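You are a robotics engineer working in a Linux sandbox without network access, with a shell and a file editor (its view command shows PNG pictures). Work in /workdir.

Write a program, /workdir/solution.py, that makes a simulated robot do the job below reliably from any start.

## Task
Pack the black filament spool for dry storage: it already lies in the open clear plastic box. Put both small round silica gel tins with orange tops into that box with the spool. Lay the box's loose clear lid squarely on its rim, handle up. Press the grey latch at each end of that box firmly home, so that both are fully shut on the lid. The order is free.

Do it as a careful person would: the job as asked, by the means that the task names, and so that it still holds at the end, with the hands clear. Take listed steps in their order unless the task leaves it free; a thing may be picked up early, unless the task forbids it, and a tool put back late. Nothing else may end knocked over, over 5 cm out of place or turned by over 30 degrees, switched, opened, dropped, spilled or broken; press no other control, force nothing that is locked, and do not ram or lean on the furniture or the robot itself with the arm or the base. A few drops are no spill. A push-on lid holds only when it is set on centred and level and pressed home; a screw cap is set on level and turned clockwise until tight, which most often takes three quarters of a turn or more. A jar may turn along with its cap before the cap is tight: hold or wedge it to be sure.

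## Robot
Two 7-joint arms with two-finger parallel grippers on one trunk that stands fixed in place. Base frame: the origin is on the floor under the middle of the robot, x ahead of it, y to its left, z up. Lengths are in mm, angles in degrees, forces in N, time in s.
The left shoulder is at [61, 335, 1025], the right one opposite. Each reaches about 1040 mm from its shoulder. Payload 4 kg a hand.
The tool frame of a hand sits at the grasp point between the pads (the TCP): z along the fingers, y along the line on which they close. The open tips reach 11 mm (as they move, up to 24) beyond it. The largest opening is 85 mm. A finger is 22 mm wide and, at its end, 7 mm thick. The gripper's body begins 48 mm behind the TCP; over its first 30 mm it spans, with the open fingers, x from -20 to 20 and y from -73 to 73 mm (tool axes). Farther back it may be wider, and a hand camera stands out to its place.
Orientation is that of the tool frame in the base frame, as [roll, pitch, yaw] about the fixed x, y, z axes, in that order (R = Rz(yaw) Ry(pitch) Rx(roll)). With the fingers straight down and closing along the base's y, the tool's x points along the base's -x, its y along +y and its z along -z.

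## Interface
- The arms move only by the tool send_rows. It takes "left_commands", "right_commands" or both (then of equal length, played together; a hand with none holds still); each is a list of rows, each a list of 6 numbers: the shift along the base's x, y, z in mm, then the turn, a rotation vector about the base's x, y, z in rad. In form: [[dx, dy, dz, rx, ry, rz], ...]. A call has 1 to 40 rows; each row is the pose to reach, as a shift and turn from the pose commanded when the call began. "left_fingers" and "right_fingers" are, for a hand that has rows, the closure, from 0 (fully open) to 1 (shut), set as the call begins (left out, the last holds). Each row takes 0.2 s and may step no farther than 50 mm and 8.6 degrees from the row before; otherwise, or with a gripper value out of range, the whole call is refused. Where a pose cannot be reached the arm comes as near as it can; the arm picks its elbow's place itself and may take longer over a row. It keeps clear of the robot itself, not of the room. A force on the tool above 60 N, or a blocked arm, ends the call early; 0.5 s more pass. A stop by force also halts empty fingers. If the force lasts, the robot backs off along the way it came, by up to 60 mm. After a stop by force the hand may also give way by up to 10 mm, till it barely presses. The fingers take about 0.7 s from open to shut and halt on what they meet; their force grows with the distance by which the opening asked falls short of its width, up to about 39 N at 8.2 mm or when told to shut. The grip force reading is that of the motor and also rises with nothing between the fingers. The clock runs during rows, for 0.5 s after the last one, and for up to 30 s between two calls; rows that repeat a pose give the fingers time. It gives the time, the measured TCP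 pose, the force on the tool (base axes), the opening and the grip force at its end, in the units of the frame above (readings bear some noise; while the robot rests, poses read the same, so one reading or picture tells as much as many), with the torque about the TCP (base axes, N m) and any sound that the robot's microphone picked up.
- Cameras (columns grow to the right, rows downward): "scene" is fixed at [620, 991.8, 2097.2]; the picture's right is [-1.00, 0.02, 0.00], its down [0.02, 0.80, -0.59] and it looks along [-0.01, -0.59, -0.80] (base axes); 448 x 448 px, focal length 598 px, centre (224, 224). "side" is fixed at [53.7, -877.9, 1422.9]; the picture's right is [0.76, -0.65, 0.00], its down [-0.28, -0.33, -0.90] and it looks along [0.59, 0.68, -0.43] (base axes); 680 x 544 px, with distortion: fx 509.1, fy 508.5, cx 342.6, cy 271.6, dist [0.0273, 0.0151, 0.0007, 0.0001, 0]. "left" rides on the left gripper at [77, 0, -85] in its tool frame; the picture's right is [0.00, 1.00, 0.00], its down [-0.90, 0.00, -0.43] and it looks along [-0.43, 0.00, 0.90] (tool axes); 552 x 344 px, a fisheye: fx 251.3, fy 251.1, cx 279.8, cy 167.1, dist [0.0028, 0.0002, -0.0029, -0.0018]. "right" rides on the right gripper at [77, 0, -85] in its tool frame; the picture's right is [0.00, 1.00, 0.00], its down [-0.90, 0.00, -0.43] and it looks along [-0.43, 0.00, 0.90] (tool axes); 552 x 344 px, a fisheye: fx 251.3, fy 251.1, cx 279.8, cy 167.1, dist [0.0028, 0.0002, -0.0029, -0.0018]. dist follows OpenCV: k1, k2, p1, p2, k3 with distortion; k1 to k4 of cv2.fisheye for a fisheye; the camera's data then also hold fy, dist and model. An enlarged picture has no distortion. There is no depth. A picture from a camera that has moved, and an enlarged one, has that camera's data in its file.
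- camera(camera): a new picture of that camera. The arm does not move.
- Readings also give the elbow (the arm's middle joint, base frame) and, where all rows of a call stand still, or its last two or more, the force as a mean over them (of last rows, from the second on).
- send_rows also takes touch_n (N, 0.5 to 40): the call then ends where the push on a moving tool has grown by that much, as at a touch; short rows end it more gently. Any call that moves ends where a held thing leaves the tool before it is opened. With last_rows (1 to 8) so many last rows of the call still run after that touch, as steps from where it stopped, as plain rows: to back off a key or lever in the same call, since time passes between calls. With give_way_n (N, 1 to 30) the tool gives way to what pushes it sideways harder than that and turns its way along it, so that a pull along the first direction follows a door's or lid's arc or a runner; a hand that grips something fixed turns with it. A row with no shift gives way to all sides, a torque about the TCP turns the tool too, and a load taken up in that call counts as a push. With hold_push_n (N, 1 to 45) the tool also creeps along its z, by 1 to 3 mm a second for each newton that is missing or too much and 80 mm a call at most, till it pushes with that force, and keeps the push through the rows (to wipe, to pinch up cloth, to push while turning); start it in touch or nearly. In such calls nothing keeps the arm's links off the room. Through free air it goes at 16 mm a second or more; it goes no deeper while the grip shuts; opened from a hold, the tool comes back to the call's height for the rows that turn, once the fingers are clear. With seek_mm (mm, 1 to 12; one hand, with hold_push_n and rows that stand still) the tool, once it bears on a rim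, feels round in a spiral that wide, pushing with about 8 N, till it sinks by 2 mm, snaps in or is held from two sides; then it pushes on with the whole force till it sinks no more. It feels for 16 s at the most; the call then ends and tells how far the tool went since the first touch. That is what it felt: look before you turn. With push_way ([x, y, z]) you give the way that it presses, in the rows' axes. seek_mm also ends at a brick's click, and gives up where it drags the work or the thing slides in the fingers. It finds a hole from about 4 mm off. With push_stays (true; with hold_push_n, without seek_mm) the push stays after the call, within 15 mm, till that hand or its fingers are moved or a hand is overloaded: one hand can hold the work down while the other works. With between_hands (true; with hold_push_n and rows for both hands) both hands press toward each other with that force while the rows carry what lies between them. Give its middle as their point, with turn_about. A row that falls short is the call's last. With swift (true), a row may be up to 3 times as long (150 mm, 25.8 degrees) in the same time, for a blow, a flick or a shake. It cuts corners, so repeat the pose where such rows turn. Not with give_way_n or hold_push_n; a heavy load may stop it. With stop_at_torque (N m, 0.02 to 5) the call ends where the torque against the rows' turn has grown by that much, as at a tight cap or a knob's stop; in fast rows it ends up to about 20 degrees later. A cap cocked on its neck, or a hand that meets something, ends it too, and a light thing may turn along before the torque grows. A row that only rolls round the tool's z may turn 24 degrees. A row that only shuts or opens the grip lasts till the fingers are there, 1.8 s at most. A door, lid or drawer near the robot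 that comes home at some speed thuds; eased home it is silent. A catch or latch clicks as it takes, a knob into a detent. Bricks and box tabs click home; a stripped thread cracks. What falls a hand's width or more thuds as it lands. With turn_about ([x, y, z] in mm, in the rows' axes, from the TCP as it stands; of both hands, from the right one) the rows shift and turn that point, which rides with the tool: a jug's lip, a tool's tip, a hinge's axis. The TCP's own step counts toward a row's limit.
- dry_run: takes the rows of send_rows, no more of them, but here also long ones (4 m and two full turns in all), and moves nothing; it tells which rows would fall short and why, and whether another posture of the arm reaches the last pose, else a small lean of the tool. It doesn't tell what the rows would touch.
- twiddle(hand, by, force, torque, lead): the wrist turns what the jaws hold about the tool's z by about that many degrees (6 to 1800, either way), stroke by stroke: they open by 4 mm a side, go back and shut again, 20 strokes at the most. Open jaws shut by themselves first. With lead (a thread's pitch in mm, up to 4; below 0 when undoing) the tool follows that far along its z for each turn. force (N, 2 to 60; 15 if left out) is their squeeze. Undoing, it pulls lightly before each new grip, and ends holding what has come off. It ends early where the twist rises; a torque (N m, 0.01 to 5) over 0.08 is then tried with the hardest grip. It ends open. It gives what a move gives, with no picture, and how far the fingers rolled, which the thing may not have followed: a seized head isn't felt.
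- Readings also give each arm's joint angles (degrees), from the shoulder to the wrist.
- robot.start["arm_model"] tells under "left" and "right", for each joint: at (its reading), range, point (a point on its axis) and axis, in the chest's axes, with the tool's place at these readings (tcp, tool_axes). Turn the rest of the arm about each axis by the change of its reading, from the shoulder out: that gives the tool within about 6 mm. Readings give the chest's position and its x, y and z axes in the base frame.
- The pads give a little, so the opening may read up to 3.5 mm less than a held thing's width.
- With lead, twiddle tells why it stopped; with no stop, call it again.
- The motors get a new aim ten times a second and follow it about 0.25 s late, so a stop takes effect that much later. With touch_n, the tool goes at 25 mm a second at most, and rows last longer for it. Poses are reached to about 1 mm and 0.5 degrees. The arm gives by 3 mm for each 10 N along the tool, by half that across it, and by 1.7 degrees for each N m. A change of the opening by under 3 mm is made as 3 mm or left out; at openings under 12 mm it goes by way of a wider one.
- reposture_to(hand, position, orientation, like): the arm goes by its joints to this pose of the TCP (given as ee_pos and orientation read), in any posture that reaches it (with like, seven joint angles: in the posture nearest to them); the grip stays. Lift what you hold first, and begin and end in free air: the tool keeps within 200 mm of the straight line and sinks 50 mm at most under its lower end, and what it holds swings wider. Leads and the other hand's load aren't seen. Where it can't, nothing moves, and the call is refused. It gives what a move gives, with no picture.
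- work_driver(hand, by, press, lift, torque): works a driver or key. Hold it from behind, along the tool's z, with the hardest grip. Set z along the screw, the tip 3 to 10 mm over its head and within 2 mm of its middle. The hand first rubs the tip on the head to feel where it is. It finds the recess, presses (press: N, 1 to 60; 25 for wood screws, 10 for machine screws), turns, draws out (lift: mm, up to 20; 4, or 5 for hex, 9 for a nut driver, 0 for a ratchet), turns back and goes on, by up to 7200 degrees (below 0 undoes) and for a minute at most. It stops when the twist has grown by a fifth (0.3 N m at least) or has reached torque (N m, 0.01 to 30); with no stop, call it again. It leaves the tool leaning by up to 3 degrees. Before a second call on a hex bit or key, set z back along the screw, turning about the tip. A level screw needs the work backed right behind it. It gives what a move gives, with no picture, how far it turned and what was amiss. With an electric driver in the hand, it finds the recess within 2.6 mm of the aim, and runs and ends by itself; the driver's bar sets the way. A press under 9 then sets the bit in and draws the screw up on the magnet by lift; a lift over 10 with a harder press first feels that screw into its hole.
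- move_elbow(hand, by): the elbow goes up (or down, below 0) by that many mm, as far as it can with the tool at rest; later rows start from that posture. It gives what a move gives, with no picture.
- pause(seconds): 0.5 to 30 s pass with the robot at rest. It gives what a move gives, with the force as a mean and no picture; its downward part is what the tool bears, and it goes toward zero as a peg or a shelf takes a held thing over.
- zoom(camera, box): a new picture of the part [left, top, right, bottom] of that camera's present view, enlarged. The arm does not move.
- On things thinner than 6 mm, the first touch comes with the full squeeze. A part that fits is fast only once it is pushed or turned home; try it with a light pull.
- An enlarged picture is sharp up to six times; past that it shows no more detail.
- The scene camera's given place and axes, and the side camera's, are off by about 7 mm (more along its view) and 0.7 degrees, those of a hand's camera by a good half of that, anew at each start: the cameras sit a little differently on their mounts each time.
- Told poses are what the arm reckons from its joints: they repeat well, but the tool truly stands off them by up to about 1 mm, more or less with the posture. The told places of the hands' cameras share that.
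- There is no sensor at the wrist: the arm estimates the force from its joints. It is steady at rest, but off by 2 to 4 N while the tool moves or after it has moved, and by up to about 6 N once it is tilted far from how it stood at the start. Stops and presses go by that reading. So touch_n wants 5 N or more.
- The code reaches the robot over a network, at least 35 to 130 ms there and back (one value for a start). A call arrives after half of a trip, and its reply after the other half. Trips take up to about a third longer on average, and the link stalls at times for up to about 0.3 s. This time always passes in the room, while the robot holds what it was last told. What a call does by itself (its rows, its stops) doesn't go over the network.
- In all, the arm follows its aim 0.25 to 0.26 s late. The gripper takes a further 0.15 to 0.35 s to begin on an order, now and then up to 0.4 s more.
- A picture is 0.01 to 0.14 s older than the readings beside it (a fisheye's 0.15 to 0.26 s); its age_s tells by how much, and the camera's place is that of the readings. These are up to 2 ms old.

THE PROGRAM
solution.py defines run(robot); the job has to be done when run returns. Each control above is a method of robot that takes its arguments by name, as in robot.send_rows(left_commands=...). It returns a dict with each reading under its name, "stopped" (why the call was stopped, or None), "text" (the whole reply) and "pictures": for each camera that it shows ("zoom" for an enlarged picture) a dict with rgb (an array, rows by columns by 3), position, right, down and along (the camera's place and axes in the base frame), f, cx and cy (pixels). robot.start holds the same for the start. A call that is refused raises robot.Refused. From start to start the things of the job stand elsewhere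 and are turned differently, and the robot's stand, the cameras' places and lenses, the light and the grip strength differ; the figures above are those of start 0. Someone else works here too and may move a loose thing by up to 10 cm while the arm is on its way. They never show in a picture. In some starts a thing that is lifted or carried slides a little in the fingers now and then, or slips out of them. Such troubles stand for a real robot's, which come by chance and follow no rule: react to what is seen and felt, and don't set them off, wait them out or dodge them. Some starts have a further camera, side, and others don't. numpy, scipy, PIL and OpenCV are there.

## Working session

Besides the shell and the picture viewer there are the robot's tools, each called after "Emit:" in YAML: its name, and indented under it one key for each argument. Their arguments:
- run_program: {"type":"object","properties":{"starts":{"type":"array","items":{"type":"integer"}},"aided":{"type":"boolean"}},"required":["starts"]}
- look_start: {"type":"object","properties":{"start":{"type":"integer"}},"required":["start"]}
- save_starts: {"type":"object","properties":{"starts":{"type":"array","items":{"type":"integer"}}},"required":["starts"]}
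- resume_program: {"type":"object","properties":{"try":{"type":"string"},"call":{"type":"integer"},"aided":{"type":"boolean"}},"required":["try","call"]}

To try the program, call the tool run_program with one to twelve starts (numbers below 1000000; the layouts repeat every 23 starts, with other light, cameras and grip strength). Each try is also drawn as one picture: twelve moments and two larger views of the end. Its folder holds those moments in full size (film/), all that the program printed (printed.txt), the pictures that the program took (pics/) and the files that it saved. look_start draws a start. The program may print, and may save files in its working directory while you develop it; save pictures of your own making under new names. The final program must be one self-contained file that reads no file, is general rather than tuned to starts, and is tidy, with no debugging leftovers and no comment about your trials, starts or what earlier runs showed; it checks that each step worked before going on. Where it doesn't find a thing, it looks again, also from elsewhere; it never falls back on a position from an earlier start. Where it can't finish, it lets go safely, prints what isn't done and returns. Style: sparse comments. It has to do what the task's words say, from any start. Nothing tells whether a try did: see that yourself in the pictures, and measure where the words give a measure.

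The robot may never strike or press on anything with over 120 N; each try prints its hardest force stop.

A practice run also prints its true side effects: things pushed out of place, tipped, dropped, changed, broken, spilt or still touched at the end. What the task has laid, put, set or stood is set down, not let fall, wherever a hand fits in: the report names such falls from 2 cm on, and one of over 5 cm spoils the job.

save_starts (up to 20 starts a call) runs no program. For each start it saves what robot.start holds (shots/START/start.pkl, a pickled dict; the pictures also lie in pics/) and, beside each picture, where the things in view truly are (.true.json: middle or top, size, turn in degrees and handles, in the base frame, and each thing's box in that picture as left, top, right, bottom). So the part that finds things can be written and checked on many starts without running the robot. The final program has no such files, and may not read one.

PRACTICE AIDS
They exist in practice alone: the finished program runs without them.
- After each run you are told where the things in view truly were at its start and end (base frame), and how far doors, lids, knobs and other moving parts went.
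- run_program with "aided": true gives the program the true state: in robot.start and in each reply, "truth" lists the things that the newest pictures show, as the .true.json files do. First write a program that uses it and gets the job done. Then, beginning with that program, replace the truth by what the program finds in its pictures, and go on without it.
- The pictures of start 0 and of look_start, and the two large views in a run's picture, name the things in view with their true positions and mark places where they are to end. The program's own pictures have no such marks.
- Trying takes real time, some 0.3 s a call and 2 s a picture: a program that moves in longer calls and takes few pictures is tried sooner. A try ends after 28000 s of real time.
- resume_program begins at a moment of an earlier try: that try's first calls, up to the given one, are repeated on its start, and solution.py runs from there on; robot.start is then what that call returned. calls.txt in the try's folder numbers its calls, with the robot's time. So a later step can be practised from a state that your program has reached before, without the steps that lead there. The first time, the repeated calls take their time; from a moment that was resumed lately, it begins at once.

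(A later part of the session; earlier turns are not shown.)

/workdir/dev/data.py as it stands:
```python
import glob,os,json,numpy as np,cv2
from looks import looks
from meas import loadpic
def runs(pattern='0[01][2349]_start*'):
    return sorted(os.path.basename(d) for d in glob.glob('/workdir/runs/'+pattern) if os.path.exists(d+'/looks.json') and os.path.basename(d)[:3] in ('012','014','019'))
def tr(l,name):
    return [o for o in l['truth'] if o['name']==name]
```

View /workdir/dev/m.png

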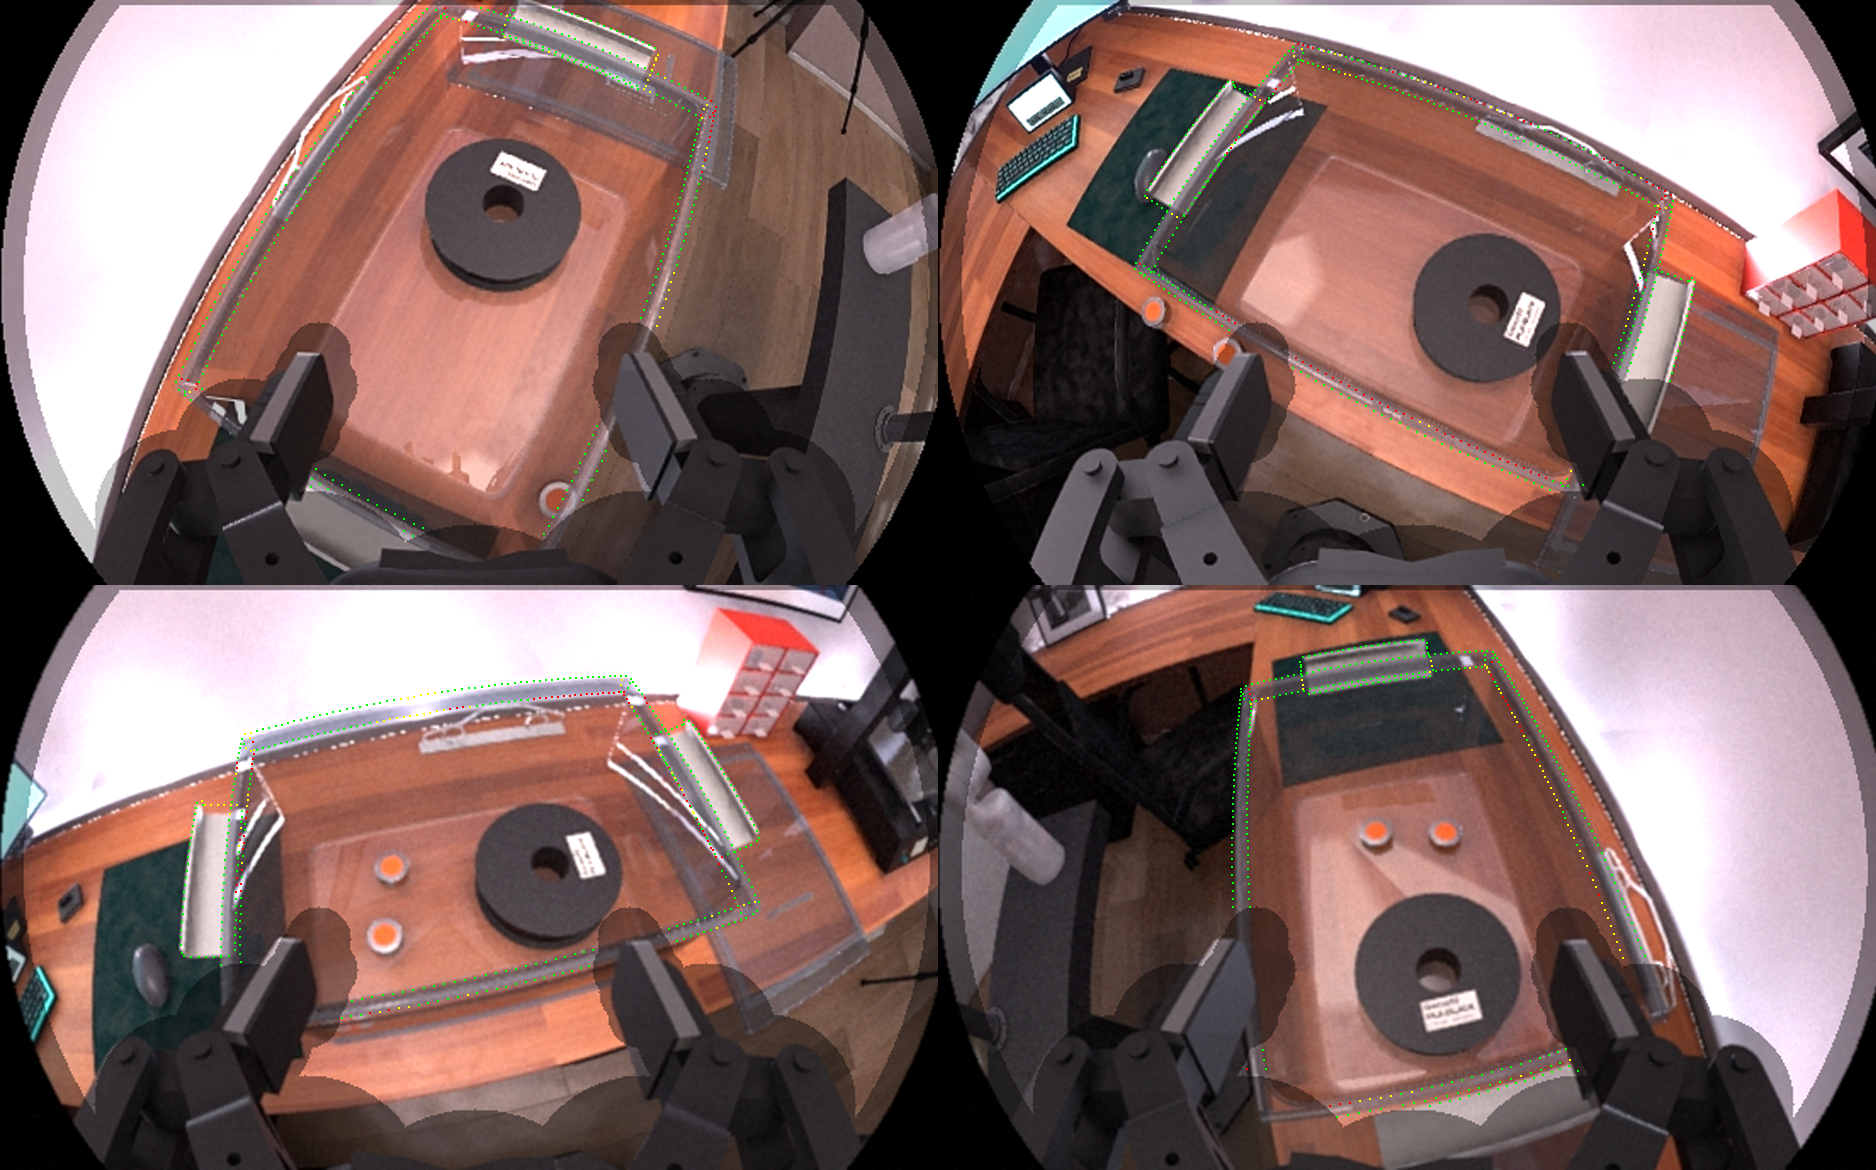

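```bash
cd /workdir/dev; wc -l parts/*.py *.py; cat parts/a_geom.py; cat parts/b_vision.py; cat vlib.py; cat t_v1.py
```

```text
   114 parts/a_geom.py
    44 parts/b_aided.py
   201 parts/b_vision.py
   256 parts/c_motion.py
   471 parts/d_job.py
     4 callof.py
     9 common.py
     7 data.py
    24 e_lever.py
    33 e_rev.py
    23 e_seat.py
    46 fake.py
   794 full.py
    30 kin.py
   103 lib0.py
    18 looks.py
    20 meas.py
    16 mont.py
    22 t_ik.py
    18 t_ik2.py
    29 t_tin.py
    14 t_tin2.py
    12 t_tin3.py
    12 t_v1.py
    26 tri.py
    43 vlib.py
  2389 total
"""Puts both silica gel tins into the storage box, lays the lid on and presses both latches home."""
import itertools

import cv2
import numpy as np
from scipy.spatial.transform import Rotation

# Box frame: origin under its middle, x across, y along. Lid frame: likewise, with the handle at -y.
DESK = 740.0
BOX_HALF = np.array([166.5, 244.0])
FLOOR_HALF = np.array([142.5, 215.0])
RIM, FLOOR = 240.0, 4.0
PIVOT_Y, PIVOT_Z, LATCH_HALF, LATCH_OPEN = 252.0, 200.0, 90.0, 70.0
LID_HALF = np.array([171.5, 249.0])
SKIRT, LID_TOP = 12.0, 15.0
HANDLE_Y, HANDLE_Z, POST = -100.0, 43.0, 50.0
TIN_RADIUS, TIN_HEIGHT = 24.0, 22.0
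SPOOL_RADIUS, SPOOL_TOP = 100.0, 66.0
TRAVEL = DESK + RIM + 130
UP = np.array([0.0, 0.0, 1.0])


class Trouble(Exception):
    """A step did not work out."""


def pose(position=(0, 0, 0), turn=(0, 0, 0)):
    """A 4x4 pose from a position and a rotation vector in degrees."""
    T = np.eye(4)
    T[:3, :3] = Rotation.from_rotvec(turn, degrees=True).as_matrix()
    T[:3, 3] = position
    return T


def flat(x, y, z, yaw):
    return pose((x, y, z), (0, 0, yaw))


def tool(position, heading, lean, roll=0.0):
    """Fingers down, camera towards the heading, then the tips leant that way and rolled to its left."""
    return (flat(*position, heading) @ pose(turn=(roll, 0, 0)) @ pose(turn=(0, -lean, 0))
            @ np.diag([1.0, -1.0, -1.0, 1.0]))


def shifted(T, by):
    return pose(by) @ T


def raised(T, z):
    return shifted(T, (z - T[2, 3]) * UP)


def drawn_back(T, z):
    """The tool pose drawn back along its fingers to that height."""
    return shifted(T, T[:3, 2] * (z - T[2, 3]) / T[2, 2])


def apply(T, points):
    return np.asarray(points, float) @ T[:3, :3].T + T[:3, 3]


def inverse(T):
    return np.linalg.inv(T)


def yaw_of(T):
    return np.degrees(np.arctan2(T[1, 0], T[0, 0]))


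def tilt_of(T):
    return np.degrees(np.arccos(np.clip(T[2, 2], -1, 1)))


def bearing(v):
    return np.degrees(np.arctan2(v[1], v[0]))


def towards(heading):
    return np.array([np.cos(np.radians(heading)), np.sin(np.radians(heading)), 0.0])


def wrap(angle):
    return (angle + 180.0) % 360.0 - 180.0


def difference(A, B):
    """Shift and rotation vector (rad) from A to B; either may be a stack of poses."""
    turn = B[..., :3, :3] @ np.swapaxes(A[..., :3, :3], -1, -2)
    return B[..., :3, 3] - A[..., :3, 3], Rotation.from_matrix(turn).as_rotvec()


def apart(A, B):
    shift, turn = difference(A, B)
    return np.linalg.norm(shift, axis=-1), np.degrees(np.linalg.norm(turn, axis=-1))


def between(A, B, share):
    shift, turn = difference(A, B)
    T = np.array(A)
    T[..., :3, 3] += share * shift
    T[..., :3, :3] = Rotation.from_rotvec(share * turn).as_matrix() @ A[..., :3, :3]
    return T


def outline(half, z=0.0, count=9):
    along = np.linspace(-1, 1, count)
    unit = [(a, s) for s in (-1, 1) for a in along] + [(s, a) for s in (-1, 1) for a in along]
    return np.c_[np.array(unit) * half, np.full(len(unit), z)]


def latch_frame(end, angle):
    """In the box frame: origin on the hinge, y inward and z up the plate of the latch at that end."""
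    return flat(0, end * PIVOT_Y, PIVOT_Z, 90 * (end + 1)) @ pose(turn=(angle, 0, 0))

def block(x, y, z, frame=np.eye(4), opaque=False):
    """A block from its ranges in a frame: its pose, its half size and whether it is opaque."""
    low, high = np.array([x, y, z], float).T
    return frame @ pose((low + high) / 2), abs(high - low) / 2, opaque


def latch_blocks(end, angle):
    frame = latch_frame(end, angle)
    return [block((-LATCH_HALF, LATCH_HALF), (-2, 2), (0, 53), frame, True),
            block((-LATCH_HALF, LATCH_HALF), (-2, 15), (49, 53), frame, True),
            block((-65, 65), (-10, -2), (44, 49), frame, True)]


def box_blocks(angles):
    (x, y), z = BOX_HALF, (RIM - 22, RIM)
    bars = [block((s * x, s * (x - 8)), (-y, y), z) for s in (-1, 1)]
    bars += [block((-x, x), (s * y, s * (y - 8)), z) for s in (-1, 1)]
    return bars + [b for end in (-1, 1) for b in latch_blocks(end, angles[end])]


def lid_blocks():
    x, y = LID_HALF
    blocks = [block((-x, x), (-y, y), (SKIRT, LID_TOP)), block((-40, 40), (HANDLE_Y - 4.5, HANDLE_Y + 4.5), (HANDLE_Z - 4, HANDLE_Z + 4))]
    for s in (-1, 1):
        blocks += [block((s * x, s * (x - 3)), (-y, y), (0, SKIRT)), block((-x, x), (s * y, s * (y - 3)), (0, SKIRT)),
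                   block((s * (x - 3), s * (x - 17)), (-211, 211), (LID_TOP, 22)),
                   block((3 - x, x - 3), (s * 197, s * 211), (LID_TOP, 22)),
                   block((s * 45, s * 54), (HANDLE_Y - 4.5, HANDLE_Y + 4.5), (LID_TOP, 36))]
    return blocks


def crosses(eye, points, blocks):
    """Whether the sight line to each point meets one of the blocks: before the point, and anywhere."""
    before, anywhere = np.zeros((2, len(points)), bool)
    for frame, half, _ in blocks:
        start = apply(inverse(frame), eye)
        way = apply(inverse(frame), points) - start + 1e-9
        ends = np.stack([(-half - start) / way, (half - start) / way])
        enter, leave = ends.min(0).max(1), ends.max(0).min(1)
        anywhere |= enter < leave
        before |= (enter < leave) & (enter < 1)
    return before, anywhere


def silhouette(blocks, eye, spacing=8.0):
    """Points on the blocks' outlines as seen from the eye: place, direction, way inward and opacity."""
    parts = []
    for frame, half, opaque in blocks:
        local = apply(inverse(frame), eye)
        for axis, first, second in itertools.product(range(3), (-1, 1), (-1, 1)):
            corner = half * np.roll([0, first, second], axis)
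            if half[axis] >= spacing and (local * corner > corner ** 2).sum() == 1:
                count = int(2 * half[axis] / spacing)
                along = (np.arange(count) - (count - 1) / 2)[:, None] * spacing * frame[:3, axis]
                inward = -frame[:3, :3] @ corner / np.linalg.norm(corner)
                parts.append(np.c_[apply(frame, corner) + along, np.tile([*frame[:3, axis], *inward, opaque], (count, 1))])
    points, ways, inward, opaque = np.split(np.concatenate(parts), [3, 6, 9], axis=1)
    opaque = opaque[:, 0] > 0
    sight = points - eye
    outward = np.cross(ways, sight)
    outward *= -np.sign((outward * inward).sum(1, keepdims=True)) / np.linalg.norm(outward, axis=1, keepdims=True)
    before, anywhere = crosses(eye, points + 1.5 * outward, [b for b in blocks if b[2]])
    shown = ~np.where(opaque, anywhere, before)
    return points[shown], ways[shown], -outward[shown], opaque[shown]


class View:
    """A picture with its camera. Clear plastic shows as a pull towards grey, a latch as a light patch."""

    def __init__(self, picture, mount=np.eye(4), hand=None, opening=85):
        self.picture, self.mount = picture, mount
        self.told = np.eye(4)
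        self.told[:3] = np.array([picture[k] for k in ('right', 'down', 'along', 'position')], float).T
        self.rgb = cv2.GaussianBlur(picture['rgb'].astype(np.float32), (0, 0), 0.7)
        self.veil = -np.log(np.linalg.norm(self.rgb - GREY, axis=-1) + 12).astype(np.float32)
        self.light = np.log(self.rgb.min(-1) + 15)
        self.free = np.zeros(self.veil.shape, np.uint8)
        self.free[3:-3, 3:-3] = 1
        if picture.get('model') == 'fisheye':
            rows, columns = np.indices(self.free.shape)
            self.free[np.hypot(columns - picture['cx'], rows - picture['cy']) > 1.06 * picture['f']] = 0
        if hand is not None:
            for *centre, radius in hand_balls(opening):
                place = apply(inverse(self.told) @ hand, centre)
                if place[2] > 20:
                    size = picture['f'] * np.arcsin(min(1.0, (radius + 4) / np.linalg.norm(place)))
                    cv2.circle(self.free, tuple(int(v) for v in self.pixels(place)), int(size), 0, -1)

    @property
    def pose(self):
        return self.told @ self.mount

    def pixels(self, local):
        """Where points that are given in the camera's frame lie in the picture."""
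        picture, (x, y, z) = self.picture, np.moveaxis(local, -1, 0)
        if picture.get('model') == 'fisheye':
            radius = np.hypot(x, y) + 1e-9
            angle = np.minimum(np.arctan2(radius, z), 1.5)
            scale = angle * np.polyval([*picture['dist'][::-1], 1], angle ** 2) / radius
            x, y = x * scale, y * scale
        else:
            x, y = np.clip(np.array([x, y]) / np.maximum(z, 1), -1.5, 1.5)
            if picture.get('dist') is not None:
                (k1, k2, p1, p2, k3), r2 = picture['dist'], np.minimum(x * x + y * y, 1)
                gain = 1 + r2 * (k1 + r2 * (k2 + r2 * k3))
                x, y = x * gain + 2 * p1 * x * y + p2 * (r2 + 2 * x * x), y * gain + 2 * p2 * x * y + p1 * (r2 + 2 * y * y)
        return np.stack([picture['cx'] + picture['f'] * x, picture['cy'] + picture.get('fy', picture['f']) * y], -1) - HALF

    def project(self, points):
        return self.pixels(apply(inverse(self.pose), points))


def sample(image, pixels):
    pixels = pixels.astype(np.float32)
    grid = pixels.reshape(len(pixels), -1, 2)
    return cv2.remap(image, grid, None, cv2.INTER_LINEAR).reshape(pixels.shape[:-1] + image.shape[2:])


class Edges:
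    """How well a thing's outlines meet the edges in a view, for small changes of the thing's and the camera's pose."""

    def __init__(self, view, blocks, at, blur, reach):
        to_camera = inverse(view.pose) @ at
        points, ways, inward, opaque = silhouette(blocks, inverse(to_camera)[:3, 3])
        local = apply(to_camera, points)
        pixels = view.pixels(local)
        tangents = view.pixels(apply(to_camera, points + ways)) - pixels
        normals = tangents[:, ::-1] * (1, -1) / (np.linalg.norm(tangents, axis=1, keepdims=True) + 1e-9)
        normals *= np.sign((normals * (view.pixels(apply(to_camera, points + inward)) - pixels)).sum(1, keepdims=True))
        offsets = np.arange(-reach, reach + 0.1, 0.5)
        grid = (pixels[:, None, None] + np.array([-3, -1, 1, 3])[:, None, None] * tangents[:, None, None]
                + offsets[:, None] * normals[:, None, None])
        values = np.where(opaque[:, None], sample(view.light, grid).mean(1), sample(view.veil, grid).mean(1))
        steps = gaussian_filter1d(values, 2 * blur, order=1, mode='nearest') * 5 * blur
        free = minimum_filter1d(sample(view.free, pixels[:, None] + offsets[:, None] * normals[:, None]), 7, mode='nearest')
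        weights = np.where(opaque, 2.0, 1.0) * np.minimum(1, 2.5 * np.linalg.norm(tangents, axis=1))
        self.table = steps / np.hypot(steps, 0.3) * free * weights[:, None]
        self.weights, self.reach, self.pixels, self.opaque = weights * free[:, len(offsets) // 2], reach, pixels, opaque
        self.points = points
        nudges = [pose(*(0.01 * unit).reshape(2, 3)) for unit in np.eye(6)]
        moved = [apply(to_camera @ N, points) for N in nudges] + [apply(inverse(N), local) for N in nudges]
        self.slopes = 100 * ((view.pixels(np.array(moved)) - pixels) * normals).sum(-1).T

    def read(self, offsets):
        """The match of each point at these offsets, and its slope."""
        place = np.clip(2 * (offsets + self.reach), 0, self.table.shape[1] - 1.001)
        index, rows = place.astype(int), np.arange(len(self.table))
        low, high = self.table[rows, index], self.table[rows, index + 1]
        return low + (place - index) * (high - low), 2 * (high - low)


ON_A_PLANE, MOUNT_PLAY, FIXED = np.array([100, 100, 0, 0, 0, 30.0]), np.array([3, 3, 3, 0.3, 0.3, 0.3]), np.zeros(6)


def match(views, blocks, at, blur=1.0):
    """The share of the outlines in view that meets edges, and how much of them is in view."""
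    edges = [Edges(view, blocks, at, blur, 5) for view in views]
    amount = sum(e.weights.sum() for e in edges)
    return sum(e.table[:, 10].sum() for e in edges) / max(amount, 100.0), amount


def snap(views, blocks, at, span, turn):
    """The pose with the best match among shifts of up to span and turns of up to turn."""
    shifts = np.linspace(-span, span, 2 * int(span / 3) + 1)
    grid = np.array(list(itertools.product(shifts, shifts, np.linspace(-turn, turn, 2 * int(turn / 0.8) + 1))))
    scores = 0
    for view in views:
        edges = Edges(view, blocks, at, 1.5, 30)
        scores = scores + edges.read(grid @ edges.slopes[:, [0, 1, 5]].T)[0].sum(1)
    x, y, yaw = grid[np.argmax(scores)]
    return at @ flat(x, y, 0, yaw)


def refine(views, blocks, at, play=ON_A_PLANE, mount_play=FIXED):
    """Fits the thing's pose within its play; with mount_play, also the mount of the camera that took the views."""
    scale, total = np.r_[play, mount_play], np.r_[np.zeros(6), np.zeros(6)]
    total[6:] = np.r_[views[0].mount[:3, 3], Rotation.from_matrix(views[0].mount[:3, :3]).as_rotvec(degrees=True)]
    free = scale > 0
    unit = np.array([1, 1, 1, 0.2, 0.2, 0.2] * 2)[free]
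    for blur in (2.0, 1.2, 0.8):
        edges = [Edges(view, blocks, at, blur, 10) for view in views]
        slopes = [e.slopes[:, free] * unit for e in edges]

        def cost(change):
            strain = (total[free] + change * unit) / scale[free]
            value, gradient = strain @ strain / 2, strain * unit / scale[free]
            for e, J in zip(edges, slopes):
                score, slope = e.read(J @ change)
                value, gradient = value - score.sum(), gradient - slope @ J
            return value, gradient

        change = np.zeros(12)
        change[free] = unit * minimize(cost, change[free], jac=True, method='L-BFGS-B', bounds=[(-8, 8)] * len(unit)).x
        total += change
        at = at @ pose(change[:3], change[3:6])
        if mount_play.any():
            for view in views:
                view.mount = pose(total[6:9], total[9:])
    return at


import numpy as np, cv2, itertools, sys, time
from scipy.ndimage import gaussian_filter1d, minimum_filter1d
from scipy.optimize import minimize
from data import *
GREY=np.array([85,85,92],np.float32); HALF=0.5
for n in ('a_geom','c_motion','b_vision'): exec(open(f'/workdir/dev/parts/{n}.py').read())
np.set_printoptions(suppress=True,precision=2,linewidth=160,legacy='1.25')
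CAM=np.eye(4); CAM[:3]=np.array([[0,1,0],[-.9035,0,-.4286],[-.4286,0,.9035],[77,0,-85]]).T
OPEN={'tin_high':74,'tin_near':74,'tin_held':47,'tin_across':47,'tin_low':47,'tin_placed':62,'tin_out':62,'box':85,'lid_view':85,'lidded':85}
def mkview(l,mount=np.eye(4)):
    p=loadpic(l['file'])
    if l['camera'] in('left','right'):
        T=np.eye(4); T[:3]=np.array([p[k] for k in ('right','down','along','position')]).T
        op=OPEN.get(l['tag'],0 if l['tag'].startswith('latch') else 24 if l['tag'] in('lid_high','lid_near','lid_released') else 10)
        return View(p,mount,T@inverse(CAM),op)
    return View(p,mount)
def tbox(l):
    o=tr(l,'low storage box rim')
    return flat(*o[0]['top'][:2],DESK,o[0]['yaw']) if o else None
def tlid(l):
    o=tr(l,'low storage box lid')
    return flat(*o[0]['centre'][:2],o[0]['centre'][2]-25,o[0]['yaw']) if o else None
def tang(l):
    a={-1:70,1:70}
    for o in l['truth']:
        if 'latch' in o['name']: a[-1 if 'front' in o['name'] else 1]=o['now']
    return a
def err(T,U):
    D=inverse(U)@T; return np.array([D[0,3],D[1,3],yaw_of(D)])
def mvec(M): return np.r_[M[:3,3],Rotation.from_matrix(M[:3,:3]).as_rotvec(degrees=True)]
def overlay(v,blocks,at,sc=1.7,gain=1.3):
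    im=cv2.resize(np.clip(v.picture['rgb'][:,:,::-1]*(gain*(0.6+0.4*v.free[...,None])),0,255).astype(np.uint8),None,fx=sc,fy=sc,interpolation=cv2.INTER_CUBIC)
    e=Edges(v,blocks,at,1.0,5)
    for p,w,r in zip(e.pixels,e.weights,e.table[:,10]):
        if w>0:
            r=r/w; c=(0,255,0) if r>.3 else (0,255,255) if r>-.1 else (0,0,255)
            u=((p+.5)*sc).astype(int); im[u[1]-1:u[1]+1,u[0]-1:u[0]+1]=c
    return im
def show(ims,cols):
    H=max(i.shape[0] for i in ims); W=max(i.shape[1] for i in ims)
    ims=[np.pad(i,((0,H-i.shape[0]),(0,W-i.shape[1]),(0,0))) for i in ims]
    while len(ims)%cols: ims.append(ims[0]*0)
    cv2.imwrite('/workdir/dev/m.png',np.vstack([np.hstack(ims[i:i+cols]) for i in range(0,len(ims),cols)]))
from vlib import *
ims=[]
for run in runs():
    L=looks(run)
    for cam in ('left','right'):
        ls=[l for l in L if l['tag']=='box' and l['camera']==cam]
        if not ls: continue
        t=time.time(); V=[mkview(l) for l in ls]; B=tbox(ls[0]); bl=box_blocks({-1:70,1:70})
        at=snap(V,bl,B@flat(8,-7,0,1.5),15,3); a0=refine(V,bl,at); at=refine(V,bl,a0,mount_play=MOUNT_PLAY); at=refine(V,bl,at,mount_play=MOUNT_PLAY)
        print(run,cam,len(ls),err(a0,B),err(at,B),mvec(V[0].mount),np.round(match(V,bl,at),2),round(time.time()-t,1))
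        if len(ims)<4: ims+=[overlay(v,bl,at) for v in V[:2]]
show(ims,2)
```

```bash
cd /workdir/dev; cat parts/c_motion.py; cat parts/b_aided.py
```

```text
def slab_distance(offsets):
    """Signed distance to a block, from a point's offsets beyond each pair of its faces."""
    d = np.stack(offsets, -1)
    return np.linalg.norm(np.maximum(d, 0), axis=-1) + np.minimum(d.max(-1), 0)


class Obstacles:
    """Distances to the box, to its latches and to upright cylinders (x, y, radius, top)."""

    def __init__(self, box, cylinders=(), lidded=False, latches=(-1, 1)):
        self.to_box, self.cylinders, self.lidded, self.latches = inverse(box), cylinders, lidded, latches

    def __call__(self, points):
        x, y, z = np.moveaxis(apply(self.to_box, points), -1, 0)
        height = np.clip(z / RIM, 0, 1)
        wall = np.maximum(abs(x) - FLOOR_HALF[0] - 14 * height, abs(y) - FLOOR_HALF[1] - 19 * height)
        if self.lidded:
            near = [slab_distance([wall - 4, z - RIM]), slab_distance([abs(x) - 55, abs(y) - 105, abs(z - RIM) - 38]),
                    slab_distance([abs(x) - LID_HALF[0], abs(y) - LID_HALF[1], abs(z - RIM + 5) - 17])]
        else:
            near = [slab_distance([abs(wall) - 4, z - RIM]), slab_distance([abs(wall - 3) - 7, abs(z - RIM + 11) - 11])]
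        near += [slab_distance([abs(x) - LATCH_HALF, abs(end * y - PIVOT_Y - 25) - 29, abs(z - PIVOT_Z - 16) - 20])
                 for end in self.latches]
        near += [slab_distance([np.hypot(points[..., 0] - cx, points[..., 1] - cy) - radius, points[..., 2] - top])
                 for cx, cy, radius, top in self.cylinders]
        return np.min(near, axis=0)

    def chair(self, points, shoulder):
        """Distance to the space in front of the desk, beyond the left shoulder, where the chair stands."""
        x, y, z = np.moveaxis(apply(self.to_box, points), -1, 0)
        lane = apply(self.to_box, abs(shoulder))[1] + 95
        return slab_distance([x + 560, lane - y, z - 500])


def hand_balls(opening):
    """Balls (x, y, z, radius) in the tool frame that cover the wrist and the gripper."""
    balls = [(0, 0, z, 41) for z in (-270, -235, -200, -165, -135)]
    balls += [(0, 0, -108, 39), (0, 0, -68, 23), (80, 0, -97, 21), (-42, 0, -96, 19), (-42, 0, -119, 19)]
    for s in (-1, 1):
        pad = s * (opening / 2 + 4)
        balls += [(56, s * 28, -155, 23), (0, s * 54, -85, 21), (0, s * (opening / 2 + 22), -45, 19),
                  (0, s * 30, -60, 21), (0, s * (opening / 2 + 16), -20, 15)]
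        balls += [(x, pad, z, 6) for x in (-6, 6) for z in (-5, 5, 15)]
    return np.array(balls, float)


def hand_clearance(poses, opening, obstacles):
    balls = hand_balls(opening)
    centres = np.einsum('...ij,bj->...bi', poses[..., :3, :3], balls[:, :3]) + poses[..., None, :3, 3]
    return (obstacles(centres) - balls[:, 3]).min(-1)


class Kinematics:
    """One arm's model, evaluated for many postures at once."""

    def __init__(self, start, side):
        model = start['arm_model'][side]
        chest, axes = np.array(start['chest position']), np.array(start['chest axes'])
        self.zero = np.array(model['at'])
        self.low, self.high = np.array(model['range']).T
        self.points = np.array(model['point']) @ axes + chest
        self.axes = np.array(model['axis']) @ axes
        self.axes /= np.linalg.norm(self.axes, axis=1)[:, None]
        self.cross = np.array([np.cross(np.eye(3), a) for a in self.axes])
        self.tcp = np.array(model['tcp']) @ axes + chest
        self.turn = Rotation.from_matrix((np.array(model['tool_axes']) @ axes).T).as_matrix()
        self.shoulder = self.points[1]
        self.hand_length = np.linalg.norm(self.tcp - self.points[5])
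        self.upper, self.lower = np.linalg.norm(np.diff(self.points[[1, 3, 5]], axis=0), axis=1)

    def forward(self, q):
        angles = np.radians(q - self.zero)[..., None, None]
        turns = np.eye(3) + np.sin(angles) * self.cross + (1 - np.cos(angles)) * (self.cross @ self.cross)
        R, t = np.tile(np.eye(3), (len(q), 1, 1)), np.zeros((len(q), 3))
        points, axes = [], []
        for i in range(7):
            points.append(R @ self.points[i] + t)
            axes.append(R @ self.axes[i])
            R = R @ turns[:, i]
            t = points[-1] - R @ self.points[i]
        T = np.tile(np.eye(4), (len(q), 1, 1))
        T[:, :3, :3], T[:, :3, 3] = R @ self.turn, R @ self.tcp + t
        return T, np.stack(points, 1), np.stack(axes, 1)

    def approach(self, q, goals, rounds, elbows=None):
        """Follows the goals with the least joint motion, as the arm does; also gives the error left."""
        for _ in range(rounds):
            T, points, axes = self.forward(q)
            shift, turn = difference(T, goals)
            error = np.c_[shift, 300 * turn]
            J = np.concatenate([np.cross(axes, T[:, None, :3, 3] - points), 300 * axes], 2)
            if elbows is not None:
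                error = np.c_[error, elbows - points[:, 3]]
                J = np.concatenate([J, np.cross(axes, points[:, 3:4] - points) * (np.arange(7) < 3)[:, None]], 2)
            step = np.linalg.solve(J @ np.swapaxes(J, 1, 2) + 100 * np.eye(7), J @ error[..., None])[..., 0]
            step /= np.maximum(1, abs(step).max(1) / 0.35)[:, None]
            q = q + np.degrees(step)
        return q, np.linalg.norm(error, axis=1), points

    def stretch(self, poses):
        """How far the wrist is from the shoulder, as a share of the arm's length."""
        wrist = poses[..., :3, 3] - self.hand_length * poses[..., :3, 2]
        return np.linalg.norm(wrist - self.shoulder, axis=-1) / (self.upper + self.lower)

    def margin(self, q):
        return np.minimum(q - self.low, self.high - q).min(1)

    def postures(self, goals):
        """Several elbow-up postures for each goal: their joint angles and which goal each belongs to."""
        swivels = np.radians(np.arange(-75, 76, 18.75))
        owner = np.repeat(np.arange(len(goals)), len(swivels))
        swivel = np.tile(swivels, len(goals))[:, None]
        line = goals[owner, :3, 3] - self.hand_length * goals[owner, :3, 2] - self.shoulder
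        length = np.linalg.norm(line, axis=1, keepdims=True)
        sideways = np.cross(line, UP)
        sideways /= np.linalg.norm(sideways, axis=1, keepdims=True)
        along = (length ** 2 + self.upper ** 2 - self.lower ** 2) / (2 * length)
        elbows = along * line / length + np.sqrt(np.maximum(self.upper ** 2 - along ** 2, 0)) * (
            np.cos(swivel) * np.cross(sideways, line / length) + np.sin(swivel) * sideways)
        q = np.tile([0.0, 35, 0, 75, 0, 60, 0], (len(owner), 1))
        now = self.forward(q[:1])[1][0, 5] - self.shoulder
        q[:, 0] = wrap(bearing(line.T) - bearing(now)) * np.sign(self.axes[0, 2])
        q = self.approach(q, goals[owner], 22, self.shoulder + elbows)[0]
        flipped = q * (1, 1, 1, 1, 1, -1, 1) + (0, 0, 0, 0, 180, 0, 180)
        owner = np.tile(owner, 2)
        q, error, _ = self.approach(wrap(np.r_[q, flipped]), goals[owner], 5)
        good = (error < 1) & (self.margin(q) > 4)
        return q[good], owner[good]

    def rate(self, q, paths, obstacles):
        """The cost of following each path from its posture; infinite where that fails or comes too near."""
        margin, room, elbow = np.full((3, len(q)), np.inf)
        ok = np.ones(len(q), bool)
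        for k in range(1, paths.shape[1]):
            length, angle = apart(paths[:, k - 1], paths[:, k])
            steps = int(max(length.max() / 35, angle.max() / 7)) + 1
            for i in range(1, steps + 1):
                q, error, points = self.approach(q, between(paths[:, k - 1], paths[:, k], i / steps), 3)
                ok &= error < 3
                margin = np.minimum(margin, self.margin(q))
                links = np.stack([points[:, 3] + s * (points[:, 5] - points[:, 3]) for s in np.linspace(0, 1, 6)], 1)
                room = np.minimum(room, np.minimum(obstacles(links), links[..., 2] - DESK - 100).min(1) - 48)
                upper = np.stack([self.shoulder + s * (points[:, 3] - self.shoulder) for s in np.linspace(0.1, 1, 7)], 1)
                room = np.minimum(room, obstacles.chair(np.concatenate([upper, links], 1), self.shoulder).min(1) - 52)
                twin = np.linalg.norm(links[..., :2] - self.shoulder[:2] * (1, -1), axis=-1).min(1)
                room = np.minimum(room, twin - 200)
                elbow = np.minimum(elbow, points[:, 3, 2] - self.shoulder[2])
        cost = np.maximum(0, 25 - margin) + 0.8 * np.maximum(0, 38 - room) + 0.1 * np.maximum(0, 200 - elbow)
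        return np.where(ok & (margin > 4) & (room > 8), cost, np.inf)


class Route:
    """A chain of tool poses, the first of them in free air, with what its maker wants to keep about it."""

    def __init__(self, poses, cost=0.0, **notes):
        self.poses, self.cost, self.posture, self.arm = np.array(poses), cost, None, None
        self.__dict__.update(notes)


def closure(opening):
    return float(np.clip(1 - opening / 85.0, 0, 1))


class Arm:
    def __init__(self, robot, side):
        self.robot, self.side = robot, side
        self.model = Kinematics(robot.start, side)
        self.read(robot.start)
        self.aim = self.at

    def read(self, reply):
        self.at = pose(reply[self.side + '_ee_pos'])
        self.at[:3, :3] = Rotation.from_euler('xyz', reply[self.side + '_orientation'], degrees=True).as_matrix()
        self.joints = np.array(reply[self.side + '_joint angles'], float)
        self.width, self.squeeze = reply[self.side + '_width'], reply.get(self.side + '_gripper_force')
        self.force = np.array(reply.get(self.side + '_mean force') or reply[self.side + '_ft_force'], float)

    def rows(self, poses):
        return [np.r_[difference(self.aim, T)].tolist() for T in poses]

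    def move(self, *goals, step=40.0, rest=0, opening=None, touch=None):
        """Goes straight through the goals, step mm a row. With touch, tells whether it was stopped by one."""
        chain, last = [], self.aim
        for goal in goals:
            length, angle = apart(last, goal)
            count = int(max(length / step, angle / min(7.0, step / 5)) * 1.2) + 1
            shares = np.arange(1, count + 1) / count
            chain += [between(last, goal, s - 0.2 * np.sin(2 * np.pi * s) / (2 * np.pi)) for s in shares]
            last = goal
        chain += [last] * rest
        extras = {} if touch is None else {'touch_n': touch}
        if opening is not None:
            extras[self.side + '_fingers'] = closure(opening)
        for first in range(0, len(chain), 40):
            part = chain[first:first + 40]
            reply = self.robot.send_rows(**{self.side + '_commands': self.rows(part)}, **extras)
            self.read(reply)
            self.aim = part[-1]
            if reply['stopped'] or apart(self.at, self.aim)[0] > 20:
                self.aim = self.at
                if touch is None or not reply['stopped']:
                    raise Trouble(f"the {self.side} arm stopped short: {reply['stopped'] or 'out of reach'}")
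                return True
        return False

    def grip(self, opening):
        self.move(rest=6, opening=opening)

    def rise(self, z=TRAVEL):
        """Goes up to that height, and towards the shoulder as far as the arm's length asks."""
        if self.aim[2, 3] < z - 5:
            goal = raised(self.aim, z)
            back = towards(bearing(self.model.shoulder - goal[:3, 3]))
            goals = [shifted(goal, d * back) for d in range(0, 300, 20)]
            self.move(next((T for T in goals if self.model.stretch(T) < 0.97), goal))

    def best_route(self, routes, obstacles):
        """The cheapest route that the arm can follow, from its present posture or from a new one."""
        routes = sorted((r for r in routes if abs(self.model.stretch(r.poses) - 0.67).max() < 0.318), key=lambda r: r.cost)
        best = Route([], np.inf)
        for first in range(0, min(len(routes), 120), 24):
            batch = routes[first:first + 24]
            if best.cost < batch[0].cost + 25:
                break
            paths, base = np.array([[self.aim, *r.poses] for r in batch]), np.array([r.cost for r in batch])
            costs = base + self.model.rate(np.tile(self.joints, (len(batch), 1)), paths, obstacles)
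            options = [(costs.min(), costs.argmin(), None)]
            q, owner = self.model.postures(paths[:, 1]) if costs.min() > base[0] + 8 else ([], [])
            if len(q):
                paths[:, 0] = paths[:, 1]
                costs = base[owner] + self.model.rate(q, paths[owner], obstacles) + 5 + 0.02 * abs(q - self.joints).max(1)
                options.append((costs.min(), owner[costs.argmin()], q[costs.argmin()]))
            for cost, index, posture in options:
                if cost < best.cost:
                    best = Route(**{**batch[index].__dict__, 'cost': cost, 'posture': posture, 'arm': self})
        return best if np.isfinite(best.cost) else None

    def begin(self, route, opening=None):
        """Goes to the first pose of a route."""
        T = route.poses[0]
        if route.posture is None:
            self.move(T, rest=2, opening=opening)
            return
        try:
            reply = self.robot.reposture_to(
                hand=self.side, position=T[:3, 3].tolist(), like=route.posture.tolist(),
                orientation=Rotation.from_matrix(T[:3, :3]).as_euler('xyz', degrees=True).tolist())
        except self.robot.Refused as refusal:
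            raise Trouble(f'the {self.side} arm could not change its posture: {refusal}')
        self.read(reply)
        self.aim = self.at if reply['stopped'] else T
        if reply['stopped']:
            raise Trouble(f"the {self.side} arm stopped short: {reply['stopped']}")
        self.move(rest=3, opening=opening)


import json, builtins
LOG = open('log.txt', 'w')
def print(*a):
    builtins.print(*a, file=LOG, flush=True)
    if __name__ == 'sol' or str(a[0]).startswith(('TROU', '   >>', '#')) and 'click' not in str(a): builtins.print(*a)
class Eyes:
    def __init__(self, robot):
        self.robot = robot; self.box = self.lid = self.spool = None; self.tins = []; self.angles = {-1: 70, 1: 70}
        self.log = []
        self.take(robot.start, 'start')

    def take(self, reply, tag):
        tins = []
        for o in reply.get('truth', []):
            n = o['name']
            if n == 'low storage box rim':
                self.box = flat(o['top'][0], o['top'][1], DESK, o['yaw'])
            elif n == 'low storage box lid':
                self.lid = flat(o['centre'][0], o['centre'][1], o['centre'][2] - 25, o['yaw']); self.lid_tilt = o['tilt']; self.lid_raw = o
            elif n == 'silica gel tin':
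                tins.append(np.array(o['centre']))
            elif n == 'filament spool':
                self.spool = np.array(o['centre'])
            elif n.endswith('latch') and n.startswith('low storage'):
                self.angles[-1 if 'front' in n else 1] = o['now']
        self.seen = tins
        if not self.tins:
            self.tins = tins
        elif len(tins) == 2:
            self.tins = min((tins, tins[::-1]), key=lambda o: min(np.linalg.norm(a - b) for a, b in zip(o, self.tins)))
        elif tins:
            k = int(np.argmin([np.linalg.norm(t - tins[0]) for t in self.tins])); self.tins[k] = tins[0]
        if self.spool is None:
            self.spool = apply(self.box, [10, -108, 35])

    def look(self, camera, tag):
        reply = self.robot.camera(camera=camera)
        self.take(reply, tag)
        keep = [o for o in reply['truth'] if o['name'].startswith(('low storage', 'silica', 'filament spool'))]
        self.log.append(dict(tag=tag, camera=camera, position=list(map(float, reply['pictures'][camera]['position'])), truth=keep))
        json.dump(self.log, open('looks.json', 'w'))
        print('look', tag, camera, 'box', self.box[:2, 3], yaw_of(self.box).round(), 'lid', self.lid_raw['centre'], self.lid_raw['yaw'], self.lid_raw['tilt'], 'tins', [t.tolist() for t in self.seen], self.angles)
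```

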